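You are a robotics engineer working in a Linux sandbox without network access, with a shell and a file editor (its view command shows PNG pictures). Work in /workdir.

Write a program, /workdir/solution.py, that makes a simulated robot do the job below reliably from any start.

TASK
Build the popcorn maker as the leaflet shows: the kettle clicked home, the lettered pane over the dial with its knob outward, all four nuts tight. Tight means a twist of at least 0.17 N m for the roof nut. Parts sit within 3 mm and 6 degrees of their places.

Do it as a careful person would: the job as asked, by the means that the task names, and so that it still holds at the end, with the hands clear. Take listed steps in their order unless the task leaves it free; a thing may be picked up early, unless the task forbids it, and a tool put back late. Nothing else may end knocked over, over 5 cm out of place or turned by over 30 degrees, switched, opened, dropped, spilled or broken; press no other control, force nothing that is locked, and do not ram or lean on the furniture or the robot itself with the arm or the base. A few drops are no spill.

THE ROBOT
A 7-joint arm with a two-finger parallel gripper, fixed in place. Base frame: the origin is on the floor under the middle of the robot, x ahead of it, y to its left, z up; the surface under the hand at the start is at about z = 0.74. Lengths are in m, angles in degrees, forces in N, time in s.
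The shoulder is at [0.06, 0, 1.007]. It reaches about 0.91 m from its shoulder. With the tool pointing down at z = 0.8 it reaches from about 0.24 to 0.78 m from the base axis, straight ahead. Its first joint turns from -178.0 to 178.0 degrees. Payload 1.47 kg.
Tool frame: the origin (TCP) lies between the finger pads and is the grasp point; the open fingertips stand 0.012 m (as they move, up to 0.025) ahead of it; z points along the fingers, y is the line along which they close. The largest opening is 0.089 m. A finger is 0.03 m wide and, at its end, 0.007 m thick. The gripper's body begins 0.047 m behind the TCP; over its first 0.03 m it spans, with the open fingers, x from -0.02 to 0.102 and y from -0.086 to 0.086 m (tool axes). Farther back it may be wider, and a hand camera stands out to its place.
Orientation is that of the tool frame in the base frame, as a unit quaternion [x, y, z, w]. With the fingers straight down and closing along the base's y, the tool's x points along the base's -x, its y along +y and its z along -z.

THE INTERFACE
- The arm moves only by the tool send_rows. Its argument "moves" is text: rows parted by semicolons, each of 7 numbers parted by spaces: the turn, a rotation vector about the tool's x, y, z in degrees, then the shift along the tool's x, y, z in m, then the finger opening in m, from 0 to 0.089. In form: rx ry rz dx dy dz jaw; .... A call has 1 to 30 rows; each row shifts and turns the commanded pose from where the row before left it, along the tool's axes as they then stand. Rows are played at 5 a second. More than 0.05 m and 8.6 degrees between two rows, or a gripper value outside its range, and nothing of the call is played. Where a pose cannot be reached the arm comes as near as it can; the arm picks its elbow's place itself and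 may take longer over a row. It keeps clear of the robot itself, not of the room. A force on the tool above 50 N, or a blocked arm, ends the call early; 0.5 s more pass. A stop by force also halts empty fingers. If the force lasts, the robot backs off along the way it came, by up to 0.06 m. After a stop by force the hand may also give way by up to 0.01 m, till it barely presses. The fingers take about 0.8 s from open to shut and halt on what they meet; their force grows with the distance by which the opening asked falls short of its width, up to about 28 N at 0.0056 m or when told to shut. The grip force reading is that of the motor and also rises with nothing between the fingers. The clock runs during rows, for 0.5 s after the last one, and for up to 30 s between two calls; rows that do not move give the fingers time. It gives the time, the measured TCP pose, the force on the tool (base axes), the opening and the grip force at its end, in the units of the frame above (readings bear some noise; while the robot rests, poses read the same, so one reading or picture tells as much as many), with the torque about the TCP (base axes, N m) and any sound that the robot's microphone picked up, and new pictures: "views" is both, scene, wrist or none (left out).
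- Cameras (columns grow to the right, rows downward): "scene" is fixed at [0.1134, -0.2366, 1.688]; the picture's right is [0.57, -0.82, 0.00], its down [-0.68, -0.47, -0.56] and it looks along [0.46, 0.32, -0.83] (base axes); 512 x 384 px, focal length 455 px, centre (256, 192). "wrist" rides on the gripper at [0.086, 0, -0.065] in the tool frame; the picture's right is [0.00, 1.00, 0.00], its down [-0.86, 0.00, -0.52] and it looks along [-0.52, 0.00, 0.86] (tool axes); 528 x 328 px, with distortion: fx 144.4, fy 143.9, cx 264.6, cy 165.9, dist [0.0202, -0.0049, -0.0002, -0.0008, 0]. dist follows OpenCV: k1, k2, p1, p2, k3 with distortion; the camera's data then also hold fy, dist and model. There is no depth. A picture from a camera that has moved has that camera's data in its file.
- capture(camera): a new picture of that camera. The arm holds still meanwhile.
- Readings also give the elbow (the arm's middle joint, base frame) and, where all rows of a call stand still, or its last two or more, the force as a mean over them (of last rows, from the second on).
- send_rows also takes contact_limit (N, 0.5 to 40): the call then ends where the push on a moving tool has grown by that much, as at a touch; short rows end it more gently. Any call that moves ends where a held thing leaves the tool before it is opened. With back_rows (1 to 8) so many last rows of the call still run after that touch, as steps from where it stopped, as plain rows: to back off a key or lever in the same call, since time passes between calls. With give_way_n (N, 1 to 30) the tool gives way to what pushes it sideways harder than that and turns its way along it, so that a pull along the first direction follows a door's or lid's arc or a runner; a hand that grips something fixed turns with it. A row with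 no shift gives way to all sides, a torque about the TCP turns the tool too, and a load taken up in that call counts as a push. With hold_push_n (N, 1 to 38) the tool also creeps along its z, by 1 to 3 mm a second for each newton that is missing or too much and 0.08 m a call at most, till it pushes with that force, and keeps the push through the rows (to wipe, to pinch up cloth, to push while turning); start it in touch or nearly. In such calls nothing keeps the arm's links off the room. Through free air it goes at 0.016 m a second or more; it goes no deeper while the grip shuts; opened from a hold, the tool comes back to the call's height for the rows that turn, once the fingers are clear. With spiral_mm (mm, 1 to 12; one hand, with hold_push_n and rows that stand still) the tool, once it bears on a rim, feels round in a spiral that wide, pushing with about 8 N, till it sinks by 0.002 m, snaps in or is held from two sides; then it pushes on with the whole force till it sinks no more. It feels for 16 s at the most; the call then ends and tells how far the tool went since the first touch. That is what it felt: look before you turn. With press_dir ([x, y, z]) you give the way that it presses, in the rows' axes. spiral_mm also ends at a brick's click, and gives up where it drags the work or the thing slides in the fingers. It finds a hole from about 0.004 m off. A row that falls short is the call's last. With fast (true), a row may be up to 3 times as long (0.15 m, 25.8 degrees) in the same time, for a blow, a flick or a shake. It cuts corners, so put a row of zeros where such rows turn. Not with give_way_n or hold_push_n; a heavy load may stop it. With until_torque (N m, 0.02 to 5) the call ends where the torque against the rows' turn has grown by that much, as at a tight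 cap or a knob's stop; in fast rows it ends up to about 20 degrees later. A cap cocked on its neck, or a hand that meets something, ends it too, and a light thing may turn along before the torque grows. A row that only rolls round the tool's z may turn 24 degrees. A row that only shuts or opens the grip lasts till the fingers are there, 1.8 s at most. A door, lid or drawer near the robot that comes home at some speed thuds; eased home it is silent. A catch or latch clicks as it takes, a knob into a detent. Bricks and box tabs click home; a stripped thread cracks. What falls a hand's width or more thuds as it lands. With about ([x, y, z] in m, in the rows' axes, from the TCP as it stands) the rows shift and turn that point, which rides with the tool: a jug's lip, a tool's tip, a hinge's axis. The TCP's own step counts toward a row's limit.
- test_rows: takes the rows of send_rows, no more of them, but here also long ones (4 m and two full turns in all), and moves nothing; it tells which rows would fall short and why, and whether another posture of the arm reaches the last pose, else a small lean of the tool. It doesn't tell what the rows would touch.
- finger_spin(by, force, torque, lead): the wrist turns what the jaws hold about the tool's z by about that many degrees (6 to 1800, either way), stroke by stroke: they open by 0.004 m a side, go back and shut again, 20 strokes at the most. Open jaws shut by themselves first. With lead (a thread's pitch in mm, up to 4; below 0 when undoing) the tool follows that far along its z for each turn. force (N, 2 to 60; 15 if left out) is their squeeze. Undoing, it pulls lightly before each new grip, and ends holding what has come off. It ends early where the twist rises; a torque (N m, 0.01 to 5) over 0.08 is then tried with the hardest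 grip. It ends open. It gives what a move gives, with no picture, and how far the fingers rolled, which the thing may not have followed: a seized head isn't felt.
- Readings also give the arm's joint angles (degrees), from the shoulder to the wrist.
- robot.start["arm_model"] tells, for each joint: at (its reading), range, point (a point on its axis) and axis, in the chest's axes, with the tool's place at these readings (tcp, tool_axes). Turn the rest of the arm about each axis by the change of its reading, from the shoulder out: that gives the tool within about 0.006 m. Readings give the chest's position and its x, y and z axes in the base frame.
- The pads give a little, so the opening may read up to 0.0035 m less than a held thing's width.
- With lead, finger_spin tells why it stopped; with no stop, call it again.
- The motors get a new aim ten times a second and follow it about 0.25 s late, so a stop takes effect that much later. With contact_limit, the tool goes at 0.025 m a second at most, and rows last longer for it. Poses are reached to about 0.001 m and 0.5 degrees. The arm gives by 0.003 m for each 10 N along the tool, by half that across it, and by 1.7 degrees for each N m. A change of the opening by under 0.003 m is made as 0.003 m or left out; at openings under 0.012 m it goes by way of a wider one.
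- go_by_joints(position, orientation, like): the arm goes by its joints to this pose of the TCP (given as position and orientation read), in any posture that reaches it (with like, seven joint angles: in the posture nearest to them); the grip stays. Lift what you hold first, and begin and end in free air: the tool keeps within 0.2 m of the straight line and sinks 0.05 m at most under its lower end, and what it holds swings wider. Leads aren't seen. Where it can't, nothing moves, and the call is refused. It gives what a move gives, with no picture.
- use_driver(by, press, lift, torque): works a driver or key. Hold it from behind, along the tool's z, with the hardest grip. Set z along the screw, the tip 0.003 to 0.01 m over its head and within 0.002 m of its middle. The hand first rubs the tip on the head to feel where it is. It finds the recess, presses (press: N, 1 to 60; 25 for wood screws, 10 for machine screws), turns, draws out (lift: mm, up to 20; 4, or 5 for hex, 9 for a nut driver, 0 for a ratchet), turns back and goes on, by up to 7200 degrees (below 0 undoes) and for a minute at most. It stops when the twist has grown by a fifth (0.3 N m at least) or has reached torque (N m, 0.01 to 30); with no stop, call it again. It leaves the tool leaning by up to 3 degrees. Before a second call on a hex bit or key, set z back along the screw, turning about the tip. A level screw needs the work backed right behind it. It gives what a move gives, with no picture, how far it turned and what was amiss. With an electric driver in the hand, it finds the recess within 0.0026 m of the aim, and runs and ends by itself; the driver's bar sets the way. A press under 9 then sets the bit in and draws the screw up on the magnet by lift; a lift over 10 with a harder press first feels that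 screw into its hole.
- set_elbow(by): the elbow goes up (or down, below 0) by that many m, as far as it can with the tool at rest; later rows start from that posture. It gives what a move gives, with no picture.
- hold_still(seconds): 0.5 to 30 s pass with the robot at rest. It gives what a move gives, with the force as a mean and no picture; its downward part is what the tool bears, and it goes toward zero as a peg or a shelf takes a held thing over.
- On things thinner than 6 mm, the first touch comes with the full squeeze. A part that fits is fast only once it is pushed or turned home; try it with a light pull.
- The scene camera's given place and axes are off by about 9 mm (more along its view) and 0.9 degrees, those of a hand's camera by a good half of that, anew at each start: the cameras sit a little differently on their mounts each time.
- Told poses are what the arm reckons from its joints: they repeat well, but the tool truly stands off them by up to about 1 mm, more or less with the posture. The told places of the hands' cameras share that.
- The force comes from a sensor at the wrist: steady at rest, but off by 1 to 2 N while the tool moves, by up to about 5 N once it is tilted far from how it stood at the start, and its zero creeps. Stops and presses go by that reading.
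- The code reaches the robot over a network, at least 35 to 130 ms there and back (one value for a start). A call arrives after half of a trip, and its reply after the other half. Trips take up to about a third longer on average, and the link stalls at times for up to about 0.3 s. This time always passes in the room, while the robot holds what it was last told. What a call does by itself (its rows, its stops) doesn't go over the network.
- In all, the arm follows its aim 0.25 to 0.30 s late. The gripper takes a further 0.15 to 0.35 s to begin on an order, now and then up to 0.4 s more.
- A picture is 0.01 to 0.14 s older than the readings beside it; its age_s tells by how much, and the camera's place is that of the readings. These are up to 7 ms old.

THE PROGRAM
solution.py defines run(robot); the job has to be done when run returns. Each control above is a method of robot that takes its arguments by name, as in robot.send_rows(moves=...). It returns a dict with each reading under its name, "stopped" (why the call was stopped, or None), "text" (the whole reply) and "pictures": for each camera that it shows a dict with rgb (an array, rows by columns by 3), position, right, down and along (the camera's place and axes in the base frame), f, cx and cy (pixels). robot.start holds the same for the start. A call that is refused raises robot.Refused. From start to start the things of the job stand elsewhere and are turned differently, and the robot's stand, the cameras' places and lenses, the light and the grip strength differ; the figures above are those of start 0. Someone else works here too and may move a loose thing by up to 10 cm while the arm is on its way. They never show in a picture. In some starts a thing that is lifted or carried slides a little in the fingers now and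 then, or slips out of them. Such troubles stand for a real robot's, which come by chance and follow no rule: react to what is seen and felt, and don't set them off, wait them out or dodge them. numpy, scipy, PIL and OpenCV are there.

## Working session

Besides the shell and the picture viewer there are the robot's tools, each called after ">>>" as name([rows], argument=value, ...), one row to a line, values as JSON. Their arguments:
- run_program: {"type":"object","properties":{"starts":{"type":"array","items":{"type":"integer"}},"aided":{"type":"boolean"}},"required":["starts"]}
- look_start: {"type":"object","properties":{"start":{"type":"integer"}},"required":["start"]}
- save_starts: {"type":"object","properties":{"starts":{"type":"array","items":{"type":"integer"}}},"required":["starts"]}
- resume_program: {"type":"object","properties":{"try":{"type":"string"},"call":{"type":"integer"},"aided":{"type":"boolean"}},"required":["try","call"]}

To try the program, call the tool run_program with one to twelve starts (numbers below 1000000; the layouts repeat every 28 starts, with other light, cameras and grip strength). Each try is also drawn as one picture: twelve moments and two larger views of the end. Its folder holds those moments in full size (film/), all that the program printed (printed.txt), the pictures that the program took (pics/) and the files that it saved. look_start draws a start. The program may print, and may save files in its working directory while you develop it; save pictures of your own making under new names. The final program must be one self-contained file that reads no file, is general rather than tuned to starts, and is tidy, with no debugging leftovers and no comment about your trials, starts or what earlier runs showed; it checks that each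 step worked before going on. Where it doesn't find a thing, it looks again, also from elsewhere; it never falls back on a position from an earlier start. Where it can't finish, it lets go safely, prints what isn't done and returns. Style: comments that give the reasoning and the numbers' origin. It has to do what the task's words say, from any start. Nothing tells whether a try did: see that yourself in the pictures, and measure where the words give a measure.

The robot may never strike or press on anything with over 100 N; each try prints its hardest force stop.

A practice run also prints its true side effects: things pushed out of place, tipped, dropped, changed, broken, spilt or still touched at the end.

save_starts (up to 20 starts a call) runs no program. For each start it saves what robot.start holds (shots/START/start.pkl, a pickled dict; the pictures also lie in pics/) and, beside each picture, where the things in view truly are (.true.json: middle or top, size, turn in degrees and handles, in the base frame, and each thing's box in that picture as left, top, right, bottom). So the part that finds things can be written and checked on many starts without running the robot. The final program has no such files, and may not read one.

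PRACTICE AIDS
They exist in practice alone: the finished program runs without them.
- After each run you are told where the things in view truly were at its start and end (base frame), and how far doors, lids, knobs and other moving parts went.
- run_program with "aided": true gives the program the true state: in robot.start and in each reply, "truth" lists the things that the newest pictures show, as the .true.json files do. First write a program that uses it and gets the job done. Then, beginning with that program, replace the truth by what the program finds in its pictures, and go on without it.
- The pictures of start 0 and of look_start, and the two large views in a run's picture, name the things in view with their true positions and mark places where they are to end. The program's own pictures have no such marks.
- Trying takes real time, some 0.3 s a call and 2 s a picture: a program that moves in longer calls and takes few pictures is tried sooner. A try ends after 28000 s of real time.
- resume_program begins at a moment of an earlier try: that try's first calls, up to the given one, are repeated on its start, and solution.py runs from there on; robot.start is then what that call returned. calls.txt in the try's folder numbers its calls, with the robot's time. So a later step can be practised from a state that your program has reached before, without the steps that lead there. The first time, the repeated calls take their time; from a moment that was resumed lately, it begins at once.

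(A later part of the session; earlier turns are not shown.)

```bash
cd /workdir && cat dev/p5_find.py dev/p6_hand.py
```

```text
# ---------------------------------------------------------------------------- finding

CELL = 0.002  # about one pixel of a picture from the height of the survey


def smear(image, kernel):
    return cv2.filter2D(image.astype(np.float32), -1, kernel.astype(np.float32),
                        borderType=cv2.BORDER_CONSTANT)


def flat_grid(low, high, step):
    xs, ys = (np.arange(a, b + step / 2, step) for a, b in zip(low[:2], high[:2]))
    return np.stack(np.meshgrid(xs, ys, [0.0], indexing="ij"), -1)[:, :, 0]


class Survey:
    """Maps of the table from above. Pictures laid on a level agree only on what is at it."""

    def __init__(self, views, low=(0.24, -0.60), high=(0.92, 0.70)):
        self.views, self.field, self.layers = views, flat_grid(low, high, CELL), {}

    def layer(self, name, z):
        z = round(z / 0.004) * 0.004 if name == "edges" else z
        if (name, z) not in self.layers:
            total, count, points = 0, 0.05, self.field + z * Z
            for view in self.views:
                # Projecting every fourth cell is exact enough, and quicker.
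                coarse = view.project(cv2.resize(points, None, fx=0.25, fy=0.25))
                pixels = cv2.resize(coarse, points.shape[1::-1])
                rgb = view.sample(pixels, how=cv2.INTER_LINEAR)
                # A steep look is sharper, and less is hidden from it.
                slant = flat_distance(points, view.camera.p) / (view.camera.p[2] - z)
                weight = (view.shows(pixels) / (1 + slant ** 2)).astype(np.float32)
                total += weight * (grain(rgb) if name == "edges" else colour(rgb, name))
                count += weight
            self.layers[name, z] = total / count
        return self.layers[name, z]

    def share(self, name, z, inner, outer):
        """The share of a colour in a ring round each place."""
        radius = flat_distance(flat_grid((-outer, -outer), (outer, outer), CELL), np.zeros(3))
        kernel = (radius >= inner) & (radius <= outer)
        return smear(self.layer(name, z), kernel / kernel.sum())

    def match(self, edges):
        """How well edges that run about level match when shifted to each place."""
        score, levels = 0, np.round(edges[:, 2] / 0.004)
        for step in np.unique(levels):
            x, y, _, dx, dy, _, _ = edges[levels == step].T
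            cells = np.round(np.array([x, y]) / CELL).astype(int)
            size = np.abs(cells).max()
            kernel = np.zeros((2 * size + 1,) * 2, complex)
            np.add.at(kernel, tuple(cells + size), -(dx + 1j * dy) ** 2 / len(edges))
            seen = self.layer("edges", step * 0.004)
            score += smear(seen.real, kernel.real) + smear(seen.imag, kernel.imag)
        return score

    def best(self, edges, poses):
        return np.max([self.match(placed(edges, pose)) for pose in poses], 0)

    def score(self, sort):
        """For each place, a score up to 1 that a part of this sort is there."""
        def yaws(z, end, step):
            return [upright(z * Z, yaw) for yaw in range(0, end, step)]

        def round_rim(radius, height, tilt):
            # On the mat, on the table, or tipped over one of the mat's edges.
            poses = [Pose(MAT * Z), Pose(TABLE * Z)]
            poses += [Pose((TABLE + 0.006) * Z, turn(tilt * level(way))) for way in SQUARE]
            rim = ring(radius, height, 64)
            rims = [placed(rim, pose + -(pose.R @ Z * height / 2) * (1, 1, 0)) for pose in poses]
            return (np.max([self.match(edges) for edges in rims], 0)
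                    * (1 - self.share("red", MAT + height, 0, 0.03)))

        if sort is BASE:
            return (self.best(base_outline(Z), yaws(MAT + DECK, 90, 5))
                    * self.share("pale", MAT + DECK, 0.03, 0.07))
        if sort is ROOF:
            return (self.best(roof_outline(Z), yaws(MAT - 0.002, 90, 5))
                    * self.share("red", MAT + 0.004, 0.058, 0.078))
        if sort is CATCHER:
            return self.best(catcher_outline(Z), yaws(MAT, 90, 9) + yaws(TABLE, 90, 9))
        if sort is KETTLE:
            return round_rim(0.0265, 0.048, 16)
        if sort is LID:
            return round_rim(0.029, 0.010, 11)
        if sort is POST:  # brass at the top and below it, but not above
            top, below, above = (self.share("brass", MAT + z, 0, 0.008) for z in (0.12, 0.09, 0.17))
            return np.minimum(top, 1.3 * below) - 0.3 * above
        if sort in (NUT, STIRRER):
            return (self.share("brass", TABLE + 0.014, 0, 0.008)
                    - self.share("brass", TABLE + 0.014, 0.026, 0.032))
        return self.best(rack_outline(Z), yaws(MAT, 180, 6))

    def candidates(self, sort, count, taken=()):
        """The likeliest places for a part, away from one another and from parts `taken`."""
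        score, places = self.score(sort), []
        for part in taken:
            low, high = part.sort.body.min(0)[:2], part.sort.body.max(0)[:2]
            local = part.pose.inverse()(self.field + part.middle()[2] * Z)[..., :2]
            score[((local > low) & (local < high)).all(-1)
                  & (flat_distance(self.field, part.middle()) < 1.5 * part.sort.radius)] = -1
        for _ in range(count):
            cell = np.unravel_index(np.argmax(score), score.shape)
            places.append(self.field[cell])
            log('   cand', sort.name, self.field[cell][:2], round(float(score[cell]), 2))  #dev
            score[flat_distance(self.field, self.field[cell]) < np.clip(sort.radius, 0.022, 0.04)] = -1
        return places


class Floor:
    """The table and the mat on it."""

    HALF = np.array([0.140, 0.430])  # half the mat's size

    def __init__(self, survey):
        mat = cv2.morphologyEx((survey.layer("mat", MAT) > 0.6).astype(np.uint8), cv2.MORPH_OPEN,
                               np.ones((7, 7)))
        _, labels, stats, _ = cv2.connectedComponentsWithStats(cv2.dilate(mat, np.ones((15, 15))))
        cells = survey.field[(labels == 1 + np.argmax(stats[1:, cv2.CC_STAT_AREA])) & (mat > 0)]
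        # The mat lies square to the table, and the table about square to the robot.
        middle = np.percentile(cells, (0.3, 99.7), axis=0).mean(0) + MAT * Z
        a, b = self.HALF
        ends = [(a, b, 0), (-a, b, 0), (-a, -b, 0), (a, -b, 0), (a, b, 0)]
        edges = np.vstack([line(p, q, 30) for p, q in zip(ends, ends[1:])])
        self.pose, _ = fit_pose(survey.views, lambda eye: edges, Pose(middle),
                                (0.01, 0.02, 0, 0, 0, 1), reaches=(8, 6, 4, 3, 2))

    def beyond(self, points):
        """How far points lie outside the mat; below 0 on it."""
        return (np.abs(self.pose.inverse()(points)[..., :2]) - self.HALF).max(-1)

    def outward(self, point):
        """The heading in which the mat's nearest edge faces."""
        local = self.pose.inverse()(point)[:2]
        axis = np.argmax(np.abs(local) - self.HALF)
        return heading_of(self.pose.R[:, axis] * local[axis])

    def height(self, points, margin=0.0):
        return np.where(self.beyond(points) < margin, MAT, TABLE)

    def rest(self, sort, place, axes):
        """A part turned to these axes, its middle over `place`, lowered until it touches."""
        pose = Pose(place - axes @ sort.middle, axes)
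        points = pose(sort.body)
        return pose + (self.height(points) - points[:, 2]).max() * Z

    def astride(self, sort, place):
        """Whether a part there may tip: its middle is not well over the mat, yet its foot is."""
        return -0.004 < self.beyond(place) < sort.radius + 0.004


def stances(sort, place, floor):
    """The ways in which a part may be turned where it rests."""
    period, step = sort.symmetry
    standing = [turn(yaw * Z) for yaw in range(0, period, step)]
    ways = list(standing)
    if sort.tumbles:
        ways += [turn(yaw * Z) @ turn(tilt * X) for yaw in ROUND for tilt in sort.tumbles]
    if floor.astride(sort, place) and sort.radius < 0.04:
        hinge = level(floor.outward(place) + 90)
        ways += [turn(tilt * hinge) @ axes for tilt in (8, 13, 18) for axes in standing]
    return ways


def resemblance(views, sort, pose):
    """From 0 to 1. Glints hide the shape of small brass parts, so their colour counts too."""
    edges = likeness(views, sort.outline, pose)[0]
    return (edges + overlap(views, sort.pieces, pose, "brass")) / 2 if sort in SMALL else edges


def recognise(views, sorts, place, floor, span=0.008):
    """The part, within `span` of a place, that best matches the pictures, and how well."""
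    shifts = flat_grid((-span, -span), (span, span), 0.002).reshape(-1, 3)
    guesses, results = [], []
    for sort in sorts:
        for axes in stances(sort, place, floor):
            scores = likeness(views, sort.outline, floor.rest(sort, place, axes), shifts)
            pose = floor.rest(sort, place + shifts[scores.argmax()], axes)
            guesses.append((resemblance(views, sort, pose), sort, pose))
    for _, sort, pose in sorted(guesses, key=lambda guess: -guess[0])[:5]:
        steady = pose.tilt < 1 or 89 < pose.tilt < 91
        sigma = (0.002, 0.002, 0, 0, 0, 5) if steady else (0.002, 0.002, 0.002, 4, 4, 5)
        pose, _ = fit_pose(views, sort.outline, pose, sigma, about=Pose(pose(sort.middle)))
        # A free tilt always fits a little better, so it has to earn its place.
        results.append((resemblance(views, sort, pose) - (0 if steady else 0.02), Part(sort, pose)))
    log('   rec', [(p.sort.name[:3], round(float(s), 2), round(p.pose.tilt), round(p.pose.yaw)) for s, p in results])  #dev
    return max(results, key=lambda result: result[0])


def colour_at(views, points, name):
    """The share of a colour at some points, over the pictures that show them."""
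    total, count = 0, 1e-6
    for view in views:
        pixels = view.project(points)
        total += (colour(view.sample(pixels), name) * view.shows(pixels)).sum()
        count += view.shows(pixels).sum()
    return total / count


def facing(views, pose, point, least):
    """The pictures taken from in front of a face whose normal is the x axis of `pose`."""
    return [view for view in views if unit(view.camera.p - pose(point)) @ pose.R[:, 0] > least]


def toward_dial(views, base):
    """The base's pose with its x axis toward the dial, which has a pale label on the red."""
    label = line((0.082, -0.05, -0.028), (0.082, 0.03, -0.028), 12)[:, :3]
    plain = []
    for quarter in QUARTERS:
        face = base @ quarter
        plain.append(max([colour_at([view], face(label), "red")
                          for view in facing(views, face, label[6], 0.2)
                          if view.shows(view.project(face(label))).mean() > 0.8], default=0.6))
    log('  dial', np.round(plain, 2))  #dev
    # A face that no picture shows counts as the dial's if the other three are plain.
    order = np.argsort(plain)
    if plain[order[1]] - plain[order[0]] < 0.2:
        raise Failed("the dial was not found")
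    return base @ QUARTERS[order[0]]


def pane_in(views, rack):
    """The pane that stands in a rack, or None."""
    results = []
    for sort, paint in ((PANE, "red"), (HATCH, "pale")):
        # The slot lets a pane lean by some degrees, and slide a little.
        shifts = np.outer(np.arange(-0.004, 0.005, 0.002), rack.R[:, 0])
        poses = [rack @ Pose(0.0008 * Z, turn(lean * X)) for lean in np.arange(-5, 6)]
        scores = np.array([likeness(views, sort.outline, pose, shifts) for pose in poses])
        lean, shift = np.unravel_index(scores.argmax(), scores.shape)
        pose = poses[lean] + shifts[shift]
        pose, _ = fit_pose(views, sort.outline, pose, (0.002, 0.0005, 0, 1, 0, 1), about=pose)
        front = [view for side in QUARTERS[1::2]
                 for view in facing(views, pose @ side, 0.114 * Z, 0.25)]
        band = pose(line((-0.04, 0, 0.114), (0.04, 0, 0.114), 12)[:, :3])
        results.append((likeness(views, sort.outline, pose)[0] * colour_at(front, band, paint),
                        Part(sort, pose)))
    score, pane = max(results, key=lambda result: result[0])
    # The lettered pane's y axis points to its red knob.
    knob = [colour_at(views, pane.pose([(0, y, 0.055)]), "red") for y in (0.009, -0.009)]
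    log('   pane', pane.pose, [round(float(r[0]), 2) for r in results], np.round(knob, 2))  #dev
    if knob[1] > knob[0]:
        pane.pose = pane.pose @ QUARTERS[2]
    return pane if score > 0.2 else None


def leaflet_points(survey, floor):
    """Points on the leaflet, which stands behind the mat, 0.26 m high and leaning back."""
    xs, ys = survey.field[:, 0, 0], survey.field[0, :, 1]
    behind = xs > floor.pose.p[0] + floor.HALF[0] + 0.008
    paper = survey.layer("pale", TABLE)[behind] > 0.5
    feet = np.where(paper[:40].mean(0) > 0.35, xs[behind][paper.argmax(0)], np.nan)
    if np.isnan(feet).all():
        return np.zeros((0, 3))
    foot = np.nanmedian(feet)
    ys = ys[ndimage.uniform_filter1d((np.abs(feet - foot) < 0.015) * 1.0, 21) > 0.5]
    if len(ys) == 0:
        return np.zeros((0, 3))
    log('  leaflet', foot, ys.min(), ys.max())  #dev
    return np.array([(foot + 0.5 * z, y, TABLE + z) for z in spread(0, 0.26, 0.01)
                     for y in spread(ys.min() - 0.01, ys.max() + 0.01, 0.01)])


# ---------------------------------------------------------------------------- handling

def clearance(tool, gap, points):
    """The distance from the hand to the nearest of some points."""
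    local = tool.inverse()(points)
    local = local[(np.abs(local - (0.02, 0, -0.12)) < (0.11, 0.12, 0.18)).all(1)]
    if len(local) == 0:
        return 0.03
    boxes = hand_boxes(gap)
    outside = np.maximum(boxes[:, None, 0] - local, local - boxes[:, None, 1]).clip(0)
    return np.sqrt((outside ** 2).sum(2).min())


def hand_corners(tool, gap):
    return tool(np.vstack([corners(box) for box in hand_boxes(gap)]))


def within_reach(tool):
    """The pose, drawn in toward the robot or pushed out from it as far as the arm needs."""
    outward = level(heading_of(tool.p - SHOULDER))
    while wrist_state(tool)[0] < 0.012 and np.hypot(*tool.p[:2]) > 0.4:
        tool = tool + -0.004 * outward
    return tool


def viewpoint(camera, heading, lean):
    axes = hand_axes(heading, lean)
    return within_reach(Pose(camera - axes @ CAMERA.p, axes))


def rise(tool):
    """The way out from a grip: as near to straight up as the fingers' faces allow."""
    return unit(Z - tool.R[2, 1] * tool.R[:, 1])


class Hand:
    """Moves among the parts, picks them up, carries them and sets them down."""

    def __init__(self, robot):
        self.arm = Arm(robot)
        self.mount = np.zeros(6)  # the camera's shift and turn from where it is said to be
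        self.floor = None
        self.leaflet = np.zeros((0, 3))
        self.parts = []
        self.held = None          # the part in the fingers,
        self.hold = None          # its pose in the tool frame,
        self.grip = None          # and the way it was taken

    def snap(self):
        _DEV['call'] += 1; _DEV['pic'] += 1  #dev
        reply = self.arm.robot.capture(camera="wrist")
        view = View(reply["pictures"]["wrist"], self.arm.tool.p, self.arm.gap, self.mount)
        #<dev
        view.number = _DEV['pic']; view.truth = reply.get('truth')
        with open('pics.txt', 'a') as f: f.write(_json.dumps({'n': _DEV['pic'], 'tcp': self.arm.tool.p.tolist(), 'gap': self.arm.gap, 'mount': self.mount.tolist(), 'held': self.held and self.held.sort.name, 'hold': self.held and [self.hold.p.tolist(), self.hold.R.tolist()], 'truth': view.truth, 'tag': _DEV.get('tag')}) + '\n')
        #>dev
        return view

    def obstacles(self, but=None):
        return np.vstack([self.leaflet] + [part.points() for part in self.parts
                                           if part not in (but, self.held)])

    def above_all(self, tool):
        """The pose raised until the hand and its load clear everything that stands."""
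        bottom = hand_corners(tool, self.arm.jaw)[:, 2].min()
        if self.held:
            bottom = min(bottom, (tool @ self.hold)(self.held.sort.body)[:, 2].min())
        roofed = any(part.sort is ROOF and part.built for part in self.parts)
        skyline = MAT + DECK + ROD_TOP + (0.030 if roofed else 0)
        return tool + max(0, skyline + 0.015 - bottom) * Z

    def climb(self, tool):
        heights = spread(tool.p[2], self.above_all(tool).p[2], 0.04)
        return [within_reach(tool.at_height(z)) for z in heights[1:]]

    def travel(self, target, rest=0):
        """Goes up, across and down to a pose."""
        up, down = [self.arm.aim] + self.climb(self.arm.aim), self.climb(target)[::-1] + [target]
        # A turn of the hand can swing its load lower than it hangs at either end.
        across = [within_reach(self.above_all(tool)) for tool in between(up[-1], down[0], 0.045)]
        self.arm.go(*up[1:], *across[:-1], *down, rest=rest)

    def withdraw(self):
        """Rises over everything, and puts the arm in its plain posture there."""
        self.arm.go(self.arm.aim, *self.climb(self.arm.aim))
        self.arm.raise_elbow()

    def start_afresh(self):
        """Unwinds the arm. Going by joints may sink the tool by 0.05 m, so it rises first."""
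        safe = self.above_all(self.arm.aim + -0.05 * Z) + 0.05 * Z
        if safe.p[2] > self.arm.aim.p[2] + 0.001:
            self.arm.play(between(self.arm.aim, self.above_all(self.arm.aim), 0.04))
            self.arm.play(between(self.arm.aim, within_reach(safe), 0.04))
        self.arm.untwist(Pose((0.46, 0.2, max(1.04, safe.p[2])), hand_axes(0, 10)))

    def look(self, camera, heading=0.0, lean=0.0):
        """A picture with the camera at a place, or as much higher as it takes to be clear."""
        tool, obstacles = viewpoint(camera, heading, lean), self.obstacles()
        while clearance(tool, OPEN, obstacles) < 0.015 and tool.p[2] < 1.1:
            tool = within_reach(tool + 0.01 * Z)
        self.travel(tool, rest=1)
        return self.snap()

    def look_at(self, points, camera):
        """A picture from a place, with the hand turned so that it shows the points well."""
        def cost(choice):
            tool = viewpoint(camera, *choice)
            lens = tool @ CAMERA
            x, y, z = lens.inverse()(points).T
            # The part of the picture that is sharp and lies above the fingers.
            inside = (np.abs(x) < 1.3 * z) & (-0.9 * z < y) & (y < 0.12 * z)
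            return (10 * (not reachable(tool)) - 5 * inside.mean() + choice[1] / 60
                    + 30 * flat_distance(lens.p, camera) + np.abs(x / z).mean() / 2
                    + abs(wrap(choice[0] - self.arm.aim.yaw)) / 360)

        azimuth = heading_of(camera - SHOULDER)
        choices = itertools.product(azimuth + np.arange(-120, 121, 30), (0, 15, 30))
        return self.look(camera, *min(choices, key=cost))

    def drawback(self, tool, gap, points, stroke):
        """A cost for working at a tool pose and up to `stroke` above it; infinite if we cannot."""
        top = tool + stroke * Z
        if tool.tilt < 120 or not (reachable(tool) and reachable(top)):
            return np.inf
        hand = hand_corners(tool, gap)
        room = clearance(tool, gap, points)
        if room < 0.002 or (hand[:, 2] - self.floor.height(hand, 0.002)).min() < 0.0004:
            return np.inf
        spare, bend, roll = wrist_state(top)
        return ((max(0, 0.012 - room) / 0.005) ** 2 + (max(0, 0.04 - spare) / 0.02) ** 2
                + (roll / 110) ** 4 + max(0, 30 - bend) / 15 + (180 - tool.tilt) / 24)

    def plan(self, part, goals, grips, stroke):
        """The best grip and goal: reachable and clear both where the part is and where it goes."""
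        others, known = self.obstacles(but=part), {}
        best, choice = np.inf, None
        for grip in grips:
            tool = part.pose @ grip.tool
            first = self.drawback(tool, min(OPEN, grip.width + 0.016), others, 0.05)
            # Pads that close on a slope would push the part away along the table.
            first += (tool.R[2, 1] / 0.15) ** 2 if abs(tool.R[2, 1]) < 0.35 else np.inf
            for goal in goals if first < best else []:
                there = goal @ grip.tool
                key = np.round(np.append(there.p * 1000, there.R * 100)).astype(int).tobytes()
                if key not in known:
                    known[key] = self.drawback(there, grip.width + 0.005, others, stroke + 0.015)
                if first + known[key] < best:
                    best, choice = first + known[key], (grip, goal)
        log('plan', part.sort.name, part.pose, round(best, 2), choice and (part.pose @ choice[0].tool, choice[1] @ choice[0].tool))  #dev
        return choice

    def close_on(self, part, grip):
        """From just above a grip, goes down and shuts the fingers."""
        arm, tool = self.arm, part.pose @ grip.tool
        arm.go(tool + 0.025 * rise(tool))
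        if not arm.push(tool, step=0.005, contact_limit=4):
            raise Failed(f"the fingers met something on their way to the {part.sort.name}")
        arm.settle(tool, 0.0005, tries=3)
        arm.grip(0)
        # The pads give, so the opening reads a little under the width.
        if not -0.004 < arm.gap - grip.width < 0.002 or arm.gap < 0.001:
            raise Failed(f"the fingers missed the {part.sort.name}")
        hold = arm.tool.inverse() @ part.pose
        # The fingers have drawn the part to the middle between them, and square to their faces.
        closing = hold.R @ grip.tool.R[:, 1]
        if part.sort.yaws is ROUND or part.sort is ROOF:
            closing = unit(Y - hold.R[1, 2] * hold.R[:, 2])
        axes = turn(np.degrees(np.cross(closing, Y))) @ hold.R
        self.hold = Pose(hold(grip.spot) * (1, 0, 1) - axes @ grip.spot, axes)
        self.held, self.grip, arm.loaded = part, grip, True

    def pick(self, part, grip):
        arm = self.arm
        arm.jaw = min(OPEN, grip.width + 0.016)
        tool = part.pose @ grip.tool
        self.travel(tool + 0.045 * rise(tool), rest=1)
        if part.sort not in PANES:  # from there a pane shows only its edge
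            _DEV['tag'] = 'pregrasp ' + part.sort.name  #dev
            view = self.snap()
            pose, _ = fit_pose([view], part.sort.outline, part.pose, (0.001, 0.001, 0, 0, 0, 1))
            seen = resemblance([view], part.sort, pose)
            log('  pregrasp', part.sort.name, round(seen, 2), np.round((pose.p - part.pose.p) * 1e3, 1)); dbg('pre', view, placed(part.sort.outline(pose.inverse()(view.camera.p)), pose))  #dev
            if seen < 0.25:
                raise Failed(f"the {part.sort.name} is no longer where it was")
            part.pose = pose
        self.close_on(part, grip)
        _DEV['tag'] = 'gripped ' + part.sort.name; self.measure_held(self.snap())  #dev
        arm.go(arm.aim + 0.02 * Z, step=0.007)

    def measure_held(self, view):
        """Follows a slide in the fingers: along their faces, or a turn about their closing line."""
        sort, pads = self.held.sort, view.tool @ Pose(self.hold(self.grip.spot))
        pose, quality = fit_pose([view], sort.outline, view.tool @ self.hold,
                                 (0.002, 0.0003, 0.002, 0.3, 2, 0.5), about=pads)
        hold = view.tool.inverse() @ pose
        log('  held', sort.name, 'like', round(likeness([view], sort.outline, view.tool @ self.hold)[0], 2), round(likeness([view], sort.outline, pose)[0], 2), 'd', np.round((hold(self.grip.spot) - self.hold(self.grip.spot)) * 1e3, 1), np.round(rotvec(hold.R @ self.hold.R.T), 1))  #dev
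        dbg('held', view, placed(sort.outline(pose.inverse()(view.camera.p)), pose))  #dev

    def above(self, goal):
        """How far the held part still stands above its goal."""
        return (self.arm.tool @ self.hold).p[2] - goal.p[2]

    def feel(self, force, spiral=None):
        """Presses straight down, if need be feeling round for a hole."""
        options = {"spiral_mm": spiral} if spiral else {}
        self.arm.play([self.arm.aim] * 3, hold_push_n=force,
                      press_dir=(-self.arm.aim.R[2]).tolist(), **options)
        if not self.arm.stopped:
            # The robot's aim now lies deeper than the tool, by what the arm gives.
            self.arm.aim = self.arm.aim + -force / 1500 * Z

    def release(self):
        arm = self.arm
        self.held.pose = arm.tool @ self.hold
        self.held, arm.loaded = None, False
        arm.grip(self.grip.width + 0.008)
        arm.go(arm.aim + 0.03 * rise(arm.aim), step=0.01)

    def set_down(self, goal):
        tool = goal @ self.hold.inverse()
        self.travel(tool + 0.02 * Z)
        self.arm.push(tool + -0.006 * Z, contact_limit=2)
        self.release()

    def touch(self, point, aside):
        """Shuts the fingers and feels how far something stands above a point; None if nothing.

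        The hand stands `aside`, so that what it feels does not wedge between the fingers.
        """
        arm = self.arm
        axes = hand_axes(arm.aim.yaw)
        tool = Pose(point + aside * axes[:, 1] + tip_length(0) * Z, axes)
        arm.go(arm.aim + max(0, tool.p[2] + 0.02 - arm.aim.p[2]) * Z)
        arm.grip(0)
        arm.go(tool.at_height(arm.aim.p[2]), rest=1)
        if arm.push(tool + -0.005 * Z, step=0.003, contact_limit=2):
            return None
        log('  touch', round((arm.tool.p[2] - tool.p[2]) * 1e3, 1))  #dev
        return arm.tool.p[2] - tool.p[2]
```

```bash
cd /workdir && cat dev/p7_look.py dev/x3.py dev/x5.py tmp/m9.py dev/data.py dev/build.py
```

```text
# ---------------------------------------------------------------------------- looking

KIT = {ROOF: 1, CATCHER: 1, POST: 4, RACK: 4, KETTLE: 1, LID: 1, NUT: 4, STIRRER: 1}


def nearest_views(views, place, count=4):
    point = place + MAT * Z
    shown = [view for view in views if view.shows(view.project([point]))[0]]
    return sorted(shown or views, key=lambda view: flat_distance(view.camera.p, point))[:count]


class Bench(Hand):
    """Knows where everything is, and looks again when it is not."""

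    def __init__(self, robot):
        super().__init__(robot)
        self.base = None
        self.surveys = 0

    def overview(self):
        """Eight pictures that cover the table; each time from somewhat different places."""
        self.arm.jaw, offset = OPEN, 0.06 * ((self.surveys + 1) % 3 - 1)
        self.surveys += 1
        _DEV['tag'] = 'survey'  #dev
        across = np.array([0.44, 0.20, -0.04, -0.28]) + offset
        return ([self.look(np.array([0.50, y, 1.09]), 0, 8) for y in across]
                + [self.look(np.array([0.69, y, 1.09]), 0, 25) for y in across[::-1]])

    def calibrate(self, views):
        """Fits the base and the camera's mount together to pictures with the hand turned."""
        base, mount = self.base.pose, self.mount
        _DEV['tag'] = 'calibrate'  #dev
        azimuth = heading_of(base.p - SHOULDER)
        close = [self.look(base.p + out * level(azimuth + way) + 0.24 * Z, azimuth + way, lean)
                 for way, lean, out in ((100, 0, 0.11), (50, 28, 0), (0, 0, 0.08), (-50, 28, 0),
                                        (-100, 0, 0.11))]
        # First only the deck's rim, which cannot be mistaken; then its sockets too.
        for edges, reaches in ((base_outline(Z)[:64], (12, 10, 8, 6, 4)),
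                               (base_outline(Z), (2, 1.5, 1.2))):
            def model(x, fresh):
                seen = placed(edges, moved(base, x[:6], Pose(base.p)))
                return [(view.mount_at(mount + x[6:]), seen) for view in close]

            x, quality = fit_edges(model, (0.01, 0.01, 0.004, 0, 0, 3, 0.01, 0.01, 0.01, 1, 1, 1),
                                   reaches)
            base, mount = moved(base, x[:6], Pose(base.p)), mount + x[6:]
        log('cal', base, mount, quality)  #dev
        if quality < 0.6:
            raise Failed("the pictures of the base do not agree")
        self.base.pose, self.mount = base, mount
        for view in views + close:
            view.mount_at(mount).mask_hand()
        return close

    def move_base(self, pose):
        change = pose @ self.base.pose.inverse()
        for part in self.parts:
            if part.built:
                part.pose = change @ part.pose

    def find_base(self, views):
        survey = Survey(views)
        floor = self.floor or Floor(survey)
        place = survey.candidates(BASE, 1)[0]
        score, base = recognise(nearest_views(views, place), [BASE], place, floor)
        if score < 0.35:
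            raise Failed("the base was not found")
        return base.pose

    def survey(self):
        """Looks over the table and finds all that is not built in yet."""
        self.start_afresh()
        views = self.overview()
        if self.floor is None:
            self.base = Part(BASE, self.find_base(views))
            self.base.built, self.parts = True, [self.base]
            views += self.calibrate(views)
            self.base.pose = toward_dial(views, self.base.pose)
        elif self.base_likeness(nearest_views(views, self.base.pose.p * (1, 1, 0))) < 0.4:
            self.move_base(toward_dial(views, self.find_base(views)))
            self.measure_base(self.close_looks(self.base))
        if self.floor is None:
            self.floor = Floor(Survey(views))
            self.leaflet = leaflet_points(self.maps(views), self.floor)
        self.find_parts(views)

    def maps(self, views):
        """Maps that end 0.1 m beside the mat: farther out are other people's things."""
        reach = np.array([0.0, self.floor.HALF[1] + 0.1])
        middle = self.floor.pose.p[:2]
        return Survey(views, middle - reach - (0.38, 0), middle + reach + (0.28, 0))

    def find_parts(self, views):
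        built = [part for part in self.parts if part.built]
        wanted = {sort: count - sum(part.sort is sort for part in built)
                  for sort, count in KIT.items()}
        self.parts, survey = built, self.maps(views)
        for sort in (ROOF, CATCHER, POST, RACK, KETTLE, LID, NUT):
            sorts = [sort]
            if sort is NUT:
                # Other brass would confuse the search for the small parts.
                sorts = [small for small in SMALL if wanted[small]]
                for view, part in itertools.product(views, self.parts):
                    if part.sort is POST:
                        view.hide(part.pose(corners([(-0.012, -0.012, 0), (0.012, 0.012, 0.126)])))
                survey = self.maps(views)
            count = sum(wanted[each] for each in sorts)
            places = survey.candidates(sort, count + 3, self.parts) if count else []
            found = [recognise(nearest_views(views, place), sorts, place, self.floor)
                     for place in places]
            for score, part in sorted(found, key=lambda result: -result[0]):
                if count and score > 0.3 and all(flat_distance(part.middle(), other.middle()) > 0.015
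                                                 for other in self.parts):
                    log('found', part.sort.name, part.pose, round(score, 2))  #dev
                    self.parts.append(part)
                    count -= 1
        for rack in [part for part in self.parts if part.sort is RACK]:
            pane = pane_in(nearest_views(views, rack.pose.p * (1, 1, 0), 6), rack.pose)
            # A clear pane is easily missed from afar, so only a close look may empty a rack.
            pane = pane or Part(PANE, rack.pose)
            pane.rack = rack
            self.parts.append(pane)

    def close_looks(self, part):
        """Pictures of a part from three sides."""
        self.arm.jaw = OPEN
        self.withdraw()
        points = part.points()
        scale = 0.8 if part.sort in SMALL else 1.0
        over = part.middle() * (1, 1, 0) + (points[:, 2].max() + 0.135 * scale) * Z
        azimuth = heading_of(over - SHOULDER)
        offsets = [0.07 * scale * level(azimuth + way) for way in (60, -60, 180)]
        if part.sort in PANES:  # only its band shows well, and only from in front or behind
            points = points[points[:, 2] > points[:, 2].max() - 0.03]
            back = azimuth + wrap(part.pose.yaw + 90 - azimuth, 180)
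            offsets = [0.08 * level(back + way) for way in (0, -160, 160)]
        _DEV['tag'] = 'close ' + part.sort.name  #dev
        return [self.look_at(points, over + offset) for offset in offsets]

    def inspect(self, part):
        """Measures a loose part from near by. False if it is not where it was seen."""
        views = self.close_looks(part)
        if part.sort in PANES:
            part.rack.pose = recognise(views, [RACK], part.rack.pose.p, self.floor)[1].pose
            seen = pane_in(views, part.rack.pose)
        else:
            sorts = SMALL if part.sort in SMALL else [part.sort]
            score, seen = recognise(views, sorts, part.middle(), self.floor)
            log('inspect', seen.sort.name, seen.pose, round(score, 2), np.round((seen.middle() - part.middle()) * 1e3, 1))  #dev
            seen = seen if score > 0.4 else None
        if seen:
            part.sort, part.pose = seen.sort, seen.pose
        for v in views: dbg(part.sort.name, v, placed(part.sort.outline(part.pose.inverse()(v.camera.p)), part.pose))  #dev
        return seen is not None

    def seek(self, sort):
        """A loose part of a sort, freshly measured."""
        kin = next((family for family in (SMALL, PANES) if sort in family), [sort])
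        for attempt in range(3):
            if attempt:
                self.survey()
            loose = [part for part in self.parts if part.sort in kin and not part.built]
            loose.sort(key=lambda part: (part.sort is not sort, np.hypot(*part.pose.p[:2])))
            for part in loose:
                if not self.inspect(part):
                    self.parts.remove(part)
                    if PANE not in kin:
                        break  # it has been moved, and may now be in the way
                elif part.sort is sort:
                    return part
        raise Failed(f"no {sort.name} was found")

    def base_edges(self):
        """The base's outline; once the roof is on, that hides the deck and takes its place."""
        if any(part.sort is ROOF and part.built for part in self.parts):
            return lambda eye: placed(roof_outline(eye), Pose(0.120 * Z))
        return base_outline

    def base_likeness(self, views):
        return likeness(views, self.base_edges(), self.base.pose)[0]

    def measure_base(self, views, sigma=0.003):
        pose, quality = fit_pose(views, self.base_edges(), self.base.pose,
                                 (sigma, sigma, 0, 0, 0, 600 * sigma))
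        log('  base', pose, 'q', round(quality, 2), np.round((pose.p - self.base.pose.p) * 1e3, 1), round(wrap(pose.yaw - self.base.pose.yaw), 2))  #dev
        if quality < 0.4:
            raise Failed("the base is no longer where it was")
        self.move_base(pose)


import pickle as _pk, glob as _gl
SORTS={s.name:s for s in (BASE,CATCHER,KETTLE,STIRRER,LID,POST,PANE,HATCH,ROOF,NUT)}
class Job(Hand):
    def save(s,k):
        _pk.dump(dict(k=k,t=s.arm.reply['time'],tcp=s.arm.tool.p,mount=s.mount,aim=(s.arm.aim.p,s.arm.aim.R),jaw=s.arm.jaw,dev=dict(_DEV),
          parts=[(p.sort.name,p.pose.p,p.pose.R,p.built) for p in s.parts]),open(f"ck_{k:02d}_c{_DEV['call']}.pkl",'wb'))
    def load(s):
        for f in sorted(_gl.glob('/workdir/runs/*/ck_*.pkl'))[::-1]:
            d=_pk.load(open(f,'rb'))
            if abs(d['t']-s.arm.reply['time'])<0.3 and np.allclose(d['tcp'],s.arm.tool.p,atol=3e-4):
                s.mount=d['mount']; s.arm.aim=Pose(*d['aim']); s.arm.jaw=d['jaw']; _DEV['call']=d['dev']['call']
                for n,p,R,b in d['parts']:
                    s.parts.append(Part(SORTS[n],Pose(p,R))); s.parts[-1].built=b
                s.base=s.parts[0]; return d['k']
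        raise Exception('no checkpoint')
    def calibrate(s):
        base=s.base.pose; views=[]
        for h,lean,out,z in [(-100,0,.11,.24),(-50,28,0,.22),(0,0,.06,.24),(50,28,0,.22),(100,0,.11,.24)]:
            views.append(s.look(base.p+out*level(h)+z*Z,h,lean))
        def model(x,fresh):
            E=placed(base_outline(None)[:(64 if coarse else None)],moved(base,x[:6],Pose(base.p))); return [(v.mount_at(s.mount+x[6:]),E) for v in views]
        for coarse,re in((True,(12,10,8,6,4)),(False,(2,1.5,1.2))):
            x,q=fit_edges(model,[.01,.01,.004,0,0,3,.01,.01,.01,1,1,1],re); base=moved(base,x[:6],Pose(base.p)); s.mount=s.mount+x[6:]
        log('cal',base,s.mount,q); s.base.pose=base
    def setup(s,truth):
        a=s.arm
        names={'base':BASE,'catcher':CATCHER,'popping':KETTLE,'stirrer':STIRRER,'lid':LID,'post':POST,'side':PANE,'hatch':HATCH,'maker roof':ROOF,'nut':NUT}
        for k,sort in names.items():
            for t in truth:
                if k in t['name']:
                    p=upright([*t['centre'][:2],t['foot_top_z'][0]],t['yaw'])
                    if sort is BASE: p=upright(p.p+DECK*Z,t['yaw']-90); p=p+-0.004*p.R[:,0]
                    if sort is HATCH: p=p+0.006*X
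                    s.parts.append(Part(sort,p))
        s.base=s.parts[0]
        a.untwist(Pose([0.45,0.05,1.06],hand_axes(0)))
        s.calibrate()
        g=Pose(s.base.pose.p+(0.008+tip_length(0.039))*Z,hand_axes(0)); a.jaw=0.055
        s.travel(g+0.04*Z); a.go(g,step=0.01); a.grip(0)
        a.push(a.aim+0.005*Z); a.push(a.aim+(-0.045*X),step=0.005); a.push(a.aim+(-0.005*Z))
        a.grip(0.055); s.base.pose=s.base.pose+(-0.045*X)
        s.see_base()
    def see_base(s):
        s.measure(s.base,[s.look(s.base.pose.p+.05*X+.24*Z)],(.003,.003,.0003,0,0,2))
    def lower(s,goal,tol=0.0015):
        a=s.arm; stuck=0
        for _ in range(12):
            left=s.sunk(goal)
            a.push(a.aim+-(left+0.003)*Z,step=0.004 if left>0.02 else 0.002,contact_limit=5); log('above goal',s.sunk(goal)*1e3)
            if s.sunk(goal)<tol: return True
            if s.sunk(goal)>left-0.002:
                stuck+=1
                if stuck>2: return False
                s.feel(3,3); log('above goal',s.sunk(goal)*1e3)
    def put(s,sort,spot,yaw,entry,force=3,near=None):
        a=s.arm
        part=min((p for p in s.parts if p.sort is sort and not p.built),key=lambda p:np.hypot(*p.pose.p[:2]))
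        goals=[s.base.pose@upright(spot,yaw+y) for y in sort.yaws]
        grip,goal=s.plan(part,goals,entry+0.015)
        s.pick(part,grip)
        s.travel(goal@s.hold.inverse()+(entry+0.012)*Z,rest=1)
        v=s.snap(); s.measure_held(v)
        b=Part(BASE,s.base.pose); s.measure(b,[v],(.001,.001,.0003,0,0,1))
        tool=goal@s.hold.inverse()
        a.settle(tool+(entry+0.003)*Z,point=s.hold.p,tries=4)
        a.push(tool+(entry-0.005)*Z,step=0.0015,contact_limit=2); log('above goal',s.sunk(goal)*1e3)
        if a.stopped and _DEV.get('k',0)!=15:
            s.feel(3,3); log('above goal',s.sunk(goal)*1e3)
        log('rest at',s.base.pose.inverse()@a.tool@s.hold); s.snap()
        if sort is NUT:
            for k in range(3):
                r=a.call('finger_spin',by=1440,lead=1.0,torque=0.25,force=15); log(r['text'][-400:]); log('above goal',s.sunk(goal)*1e3)
                v=s.snap(); dbg('spin',v,placed(nut_outline(goal.inverse()(v.camera.p)),goal))
                if a.stopped: break
        s.release(grip.width); part.built=True
        s.measure(part,[s.snap()],(.002,.002,.002,1,1,2)); log('is at',s.base.pose.inverse()@part.pose)
        part.pose=goal
def run(robot):
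    j=Job(robot); k0=0
    if robot.start['time']>0: k0=j.load()
    for p in j.parts:
        if p.sort in (PANE,HATCH) and not p.built: p.pose=Pose([p.pose.p[0]+0.001,p.pose.p[1],0.7488],turn([0,-2.5,0])@turn(90*Z))
        if p.sort in (POST,ROOF) and not p.built: p.pose=p.pose.at_height(0.7485)
    steps=[lambda:j.setup(robot.start['truth']),
           lambda:j.put(CATCHER,(0,0,0),0,0.028),
           lambda:j.put(KETTLE,(0,0,0.028),0,0.010,force=20),
           lambda:j.put(STIRRER,(0,0,0.0403),0,0.026),
           lambda:j.put(LID,(0,0,0.070),0,0.008)]
    steps+=[lambda x=x,y=y:j.put(POST,(x*ROD,y*ROD,-0.004),0,ROD_TOP+0.004) for x,y in((-1,-1),(-1,1),(1,1),(1,-1))]
    steps+=[lambda y=y:j.put(PANE,ROD*level(y),y+90,0.120) for y in (180,90,270)]
    steps+=[lambda:j.put(HATCH,ROD*level(0),-90,0.120),lambda:j.put(ROOF,(0,0,0.120),0,0.013)]
    steps+=[lambda x=x,y=y:j.put(NUT,(x*ROD,y*ROD,0.1255),0,0.0075) for x,y in((-1,-1),(1,1))]
    for k in range(k0,len(steps)):
        _DEV['k']=k; j.save(k); log('=== step',k); steps[k]()
    j.save(len(steps))
import traceback
def run(robot):
    b=Bench(robot)
    try:
        b.survey()
        for p in sorted([p for p in b.parts if p.sort in (*SMALL,*PANES,KETTLE,LID)],key=lambda p:p.pose.p[1]):
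            ok=b.inspect(p); log('->',p.sort.name,ok)
    except Exception: log(traceback.format_exc()); print(traceback.format_exc()[-300:])
import sys,time; sys.path.insert(0,'/workdir/dev')
from data import *
import sol
L=[]; sol.log=lambda *a:L.append(a)
what=sys.argv[1].split(',')
for d in sorted(glob.glob('/workdir/runs/020*')):
    vs=load(d); st=int(d[-3:]); T=truth(st); cl=[v for v in vs if v.meta['tag'].startswith('close')]
    fl=Floor.__new__(Floor); post=[t for t in T if 'post' in t['name']]; fl.pose=Pose((post[0]['centre'][0]+.0995,np.mean([t['centre'][1] for t in post])-.28,MAT))
    for k in range(0,len(cl),3):
        tr=cl[k:k+3]; tag=tr[0].meta['tag'][6:]
        if not any(w in tag for w in what): continue
        aimp=np.mean([v.camera.p for v in tr],0); tt=[t for v in tr for t in v.meta['truth'] or []]+T
        key={'kettle':['popping'],'lid':['lid'],'nut':['nut','stirrer'],'stirrer':['nut','stirrer']}.get(tag,['pane'])
        t=min([t for t in tt if any(q in t['name'] for q in key)],key=lambda t:flat_distance(aimp,t['centre']) if key!=['pane'] else abs(t['centre'][0]-.025-tr[1].camera.p[0]-.05))
        c=np.array(t['centre'])
        if key==['pane']:
            sc,r=recognise(tr,[RACK],c+(.004,0.002,0),fl); p=pane_in(tr,r.pose); e=L[-1]
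            print(st,t['name'][:5],c[:2],'rack',r.pose.p[:2],round(r.pose.yaw,1),round(sc,2),*e[1:])
        else:
            if flat_distance(aimp,c)>.03 and tag in('nut','stirrer'): c=aimp; t=dict(name='?',tilt=-1,yaw=0)
            sc,p=recognise(tr,SMALL if 'nut' in key else [KETTLE if tag=='kettle' else LID],c+(.003,-.003,0),fl)
            print(st,t['name'][-7:],'tilt',t['tilt'],'yaw',t['yaw'],np.round((p.middle()-c)*1e3,1),' '.join('%s %.2f t%d y%d,'%r for r in sorted(L[-1][1],key=lambda r:-r[1])[:4]))
        if p and len(sys.argv)>2 and (key==['pane'] or p.pose.tilt>1 or p.sort is STIRRER):
            for v in tr: dbg(f'{st}',v,placed(p.sort.outline(p.pose.inverse()(v.camera.p)),p.pose),size=int(sys.argv[2]),pad=8)
if len(sys.argv)>2: montage(9)
import sys,glob,json,os; sys.path.insert(0,'/workdir/dev')
from sol import *
from sol import _DEV
_DEV['on']=False
def load(d,which=None):
    d=glob.glob(f'/workdir/runs/{d}*')[0] if not d.startswith('/') else d
    fs=sorted(glob.glob(d+'/pics/*wrist.png'))[1:]; meta=[json.loads(l) for l in open(d+'/pics.txt')]
    out=[]
    for k,(f,m) in enumerate(zip(fs,meta)):
        if which is not None and k+1 not in which: continue
        p=json.load(open(f[:-4]+'.json')); p['rgb']=cv2.imread(f)[...,::-1]
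        v=View(p,np.array(m['tcp']),m['gap'],np.array(m['mount'])); v.number=m['n']; v.meta=m; out.append(v)
    return out
def truth(start):
    seen=[]
    for c in ['scene','wrist']:
        for t in json.load(open(f'/workdir/shots/{start%28}/pics/000_{c}.true.json'))['things']:
            if not any(s['name']==t['name'] and s['centre']==t['centre'] for s in seen): seen.append(t)
    return seen
def true_base(start):
    t=[t for t in truth(start) if 'base' in t['name']][0]; p=upright([*t['centre'][:2],.798],t['yaw']-90); return p+-0.004*p.R[:,0]
def fix_mount(views,base):
    m=np.zeros(6)
    for n,re in((64,(10,8,6,4,3)),(None,(2,1.5,1.2))):
        E=placed(base_outline(None)[:n],base)
        x,q=fit_edges(lambda x,f:[(v.mount_at(m+x),E) for v in views],[.01,.01,.01,1,1,1],re); m=m+x
    for v in views: v.mount_at(m)
    return m,q
def montage(n=6,f='/workdir/tmp/a.png'):
    ims=_DEV.pop('ims'); n=min(n,len(ims))
    while len(ims)%n: ims.append(np.zeros_like(ims[0]))
    cv2.imwrite(f,np.vstack([np.hstack(ims[i:i+n]) for i in range(0,len(ims),n)]))
S17=[112,114,116,117,118,119,121,123,125,128,132,138]
import sys,glob,re
mode=sys.argv[1]; src=''.join(open(f).read() for f in sorted(glob.glob('/workdir/dev/p[0-9]*.py')))
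if mode=='final':
    src=re.sub(r'(?ms)^ *#<dev\n.*?^ *#>dev\n','',src)
    src=''.join(l for l in src.splitlines(True) if not l.rstrip().endswith('#dev'))
    src=re.sub(r'\n{4,}','\n\n\n',src).rstrip()+'\n'
for f in sys.argv[2:]: src+='\n'+open(f).read()
open('/workdir/solution.py' if mode!='lib' else '/workdir/dev/sol.py','w').write(src)
compile(src,'solution.py','exec')
```

```bash
cd /workdir && python3 dev/build.py lib && time python3 tmp/m9.py pane 170
```

```text
115 side  [ 0.661 -0.28 ] rack [ 0.6635 -0.2798] 90.0 0.74 <0.6639 -0.2794 0.7488 yaw 89.9 tilt 1.1> [0.19, 0.0] [0. 0.]
115 side  [ 0.726 -0.28 ] rack [ 0.7286 -0.2797] 89.9 0.7 <0.7285 -0.2805 0.7488 yaw 89.9 tilt 3.7> [0.37, 0.0] [0. 0.]
115 hatch [ 0.525 -0.28 ] rack [ 0.5333 -0.2794] 89.9 0.66 <0.5333 -0.2824 0.7488 yaw 90.1 tilt 3.5> [0.06, 0.0] [0. 0.]
115 side  [ 0.596 -0.28 ] rack [ 0.5986 -0.2794] 90.0 0.77 <0.5988 -0.2799 0.7488 yaw 89.9 tilt 0.9> [0.21, 0.0] [0. 0.]
118 side  [ 0.726 -0.38 ] rack [ 0.7287 -0.3806] 89.6 0.74 <0.7285 -0.3813 0.7488 yaw 89.5 tilt 3.8> [0.46, 0.0] [0. 0.]
118 hatch [ 0.525 -0.38 ] rack [ 0.5332 -0.3801] 89.6 0.72 <0.5332 -0.3798 0.7488 yaw 89.4 tilt 1.3> [0.01, 0.0] [0.13 0.  ]
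118 side  [ 0.661 -0.38 ] rack [ 0.6637 -0.3803] 89.7 0.79 <0.6635 -0.3796 0.7488 yaw 89.6 tilt 0.7> [0.19, 0.0] [0. 0.]
118 side  [ 0.596 -0.38 ] rack [ 0.5983 -0.3803] 89.6 0.81 <0.5981 -0.3794 0.7488 yaw 89.4 tilt 0.4> [0.2, 0.0] [0. 0.]
121 side  [ 0.726 -0.23 ] rack [ 0.7281 -0.2309] 89.7 0.68 <0.7280 -0.2316 0.7488 yaw 89.7 tilt 3.4> [0.32, 0.01] [0. 0.]
121 side  [ 0.661 -0.23 ] rack [ 0.6627 -0.2308] 89.9 0.72 <0.6627 -0.2306 0.7488 yaw 89.9 tilt 0.7> [0.18, 0.0] [0. 0.]
121 side  [ 0.596 -0.23 ] rack [ 0.598  -0.2305] 89.8 0.74 <0.5981 -0.2309 0.7488 yaw 89.9 tilt 0.5> [0.16, 0.0] [0. 0.]
121 hatch [ 0.525 -0.23 ] rack [ 0.5328 -0.2304] 89.9 0.65 <0.5322 -0.2318 0.7488 yaw 89.6 tilt 3.1> [0.0, 0.23] [0.64 0.  ]
123 side  [ 0.661 -0.33 ] rack [ 0.6634 -0.3301] 90.3 0.72 <0.6633 -0.3307 0.7488 yaw 90.2 tilt 0.4> [0.19, 0.0] [0. 0.]
123 side  [ 0.726 -0.33 ] rack [ 0.7285 -0.3298] 90.5 0.63 <0.7286 -0.3301 0.7488 yaw 90.3 tilt 3.7> [0.34, 0.0] [0.05 0.19]
123 hatch [ 0.525 -0.33 ] rack [ 0.5338 -0.3304] 90.5 0.61 <0.5333 -0.3301 0.7488 yaw 90.4 tilt 3.2> [0.0, 0.36] [0.67 0.  ]
123 side  [ 0.596 -0.33 ] rack [ 0.5988 -0.3305] 90.4 0.71 <0.5986 -0.3308 0.7488 yaw 90.3 tilt 0.4> [0.19, 0.0] [0. 0.]
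128 hatch [ 0.525 -0.23 ] rack [ 0.5335 -0.23  ] 90.1 0.71 <0.5329 -0.2290 0.7488 yaw 90.0 tilt 3.2> [0.0, 0.24] [0.65 0.  ]
128 side  [ 0.726 -0.23 ] rack [ 0.7284 -0.23  ] 90.1 0.75 <0.7284 -0.2304 0.7488 yaw 90.0 tilt 3.6> [0.35, 0.02] [0. 0.]
128 side  [ 0.661 -0.23 ] rack [ 0.6637 -0.2301] 90.2 0.77 <0.6639 -0.2306 0.7488 yaw 90.1 tilt 0.9> [0.2, 0.0] [0. 0.]
128 side  [ 0.596 -0.23 ] rack [ 0.5986 -0.23  ] 90.1 0.78 <0.5987 -0.2298 0.7488 yaw 90.0 tilt 0.8> [0.21, 0.0] [0. 0.]
138 side  [ 0.711 -0.23 ] rack [ 0.714  -0.2285] 89.8 0.81 <0.7140 -0.2284 0.7488 yaw 89.6 tilt 0.7> [0.2, 0.01] [0. 0.]
138 side  [ 0.776 -0.23 ] rack [ 0.7797 -0.229 ] 89.6 0.73 <0.7794 -0.2281 0.7488 yaw 89.8 tilt 4.0> [0.61, 0.0] [0.27 0.  ]
138 hatch [ 0.575 -0.23 ] rack [ 0.5841 -0.2288] 89.7 0.75 <0.5837 -0.2280 0.7488 yaw 89.3 tilt 3.6> [0.0, 0.26] [0.67 0.  ]
138 side  [ 0.646 -0.23 ] rack [ 0.6491 -0.2287] 89.7 0.82 <0.6491 -0.2285 0.7488 yaw 89.3 tilt 0.8> [0.19, 0.0] [0. 0.]
real	0m15.724s
user	0m15.399s
sys	0m0.516s
```

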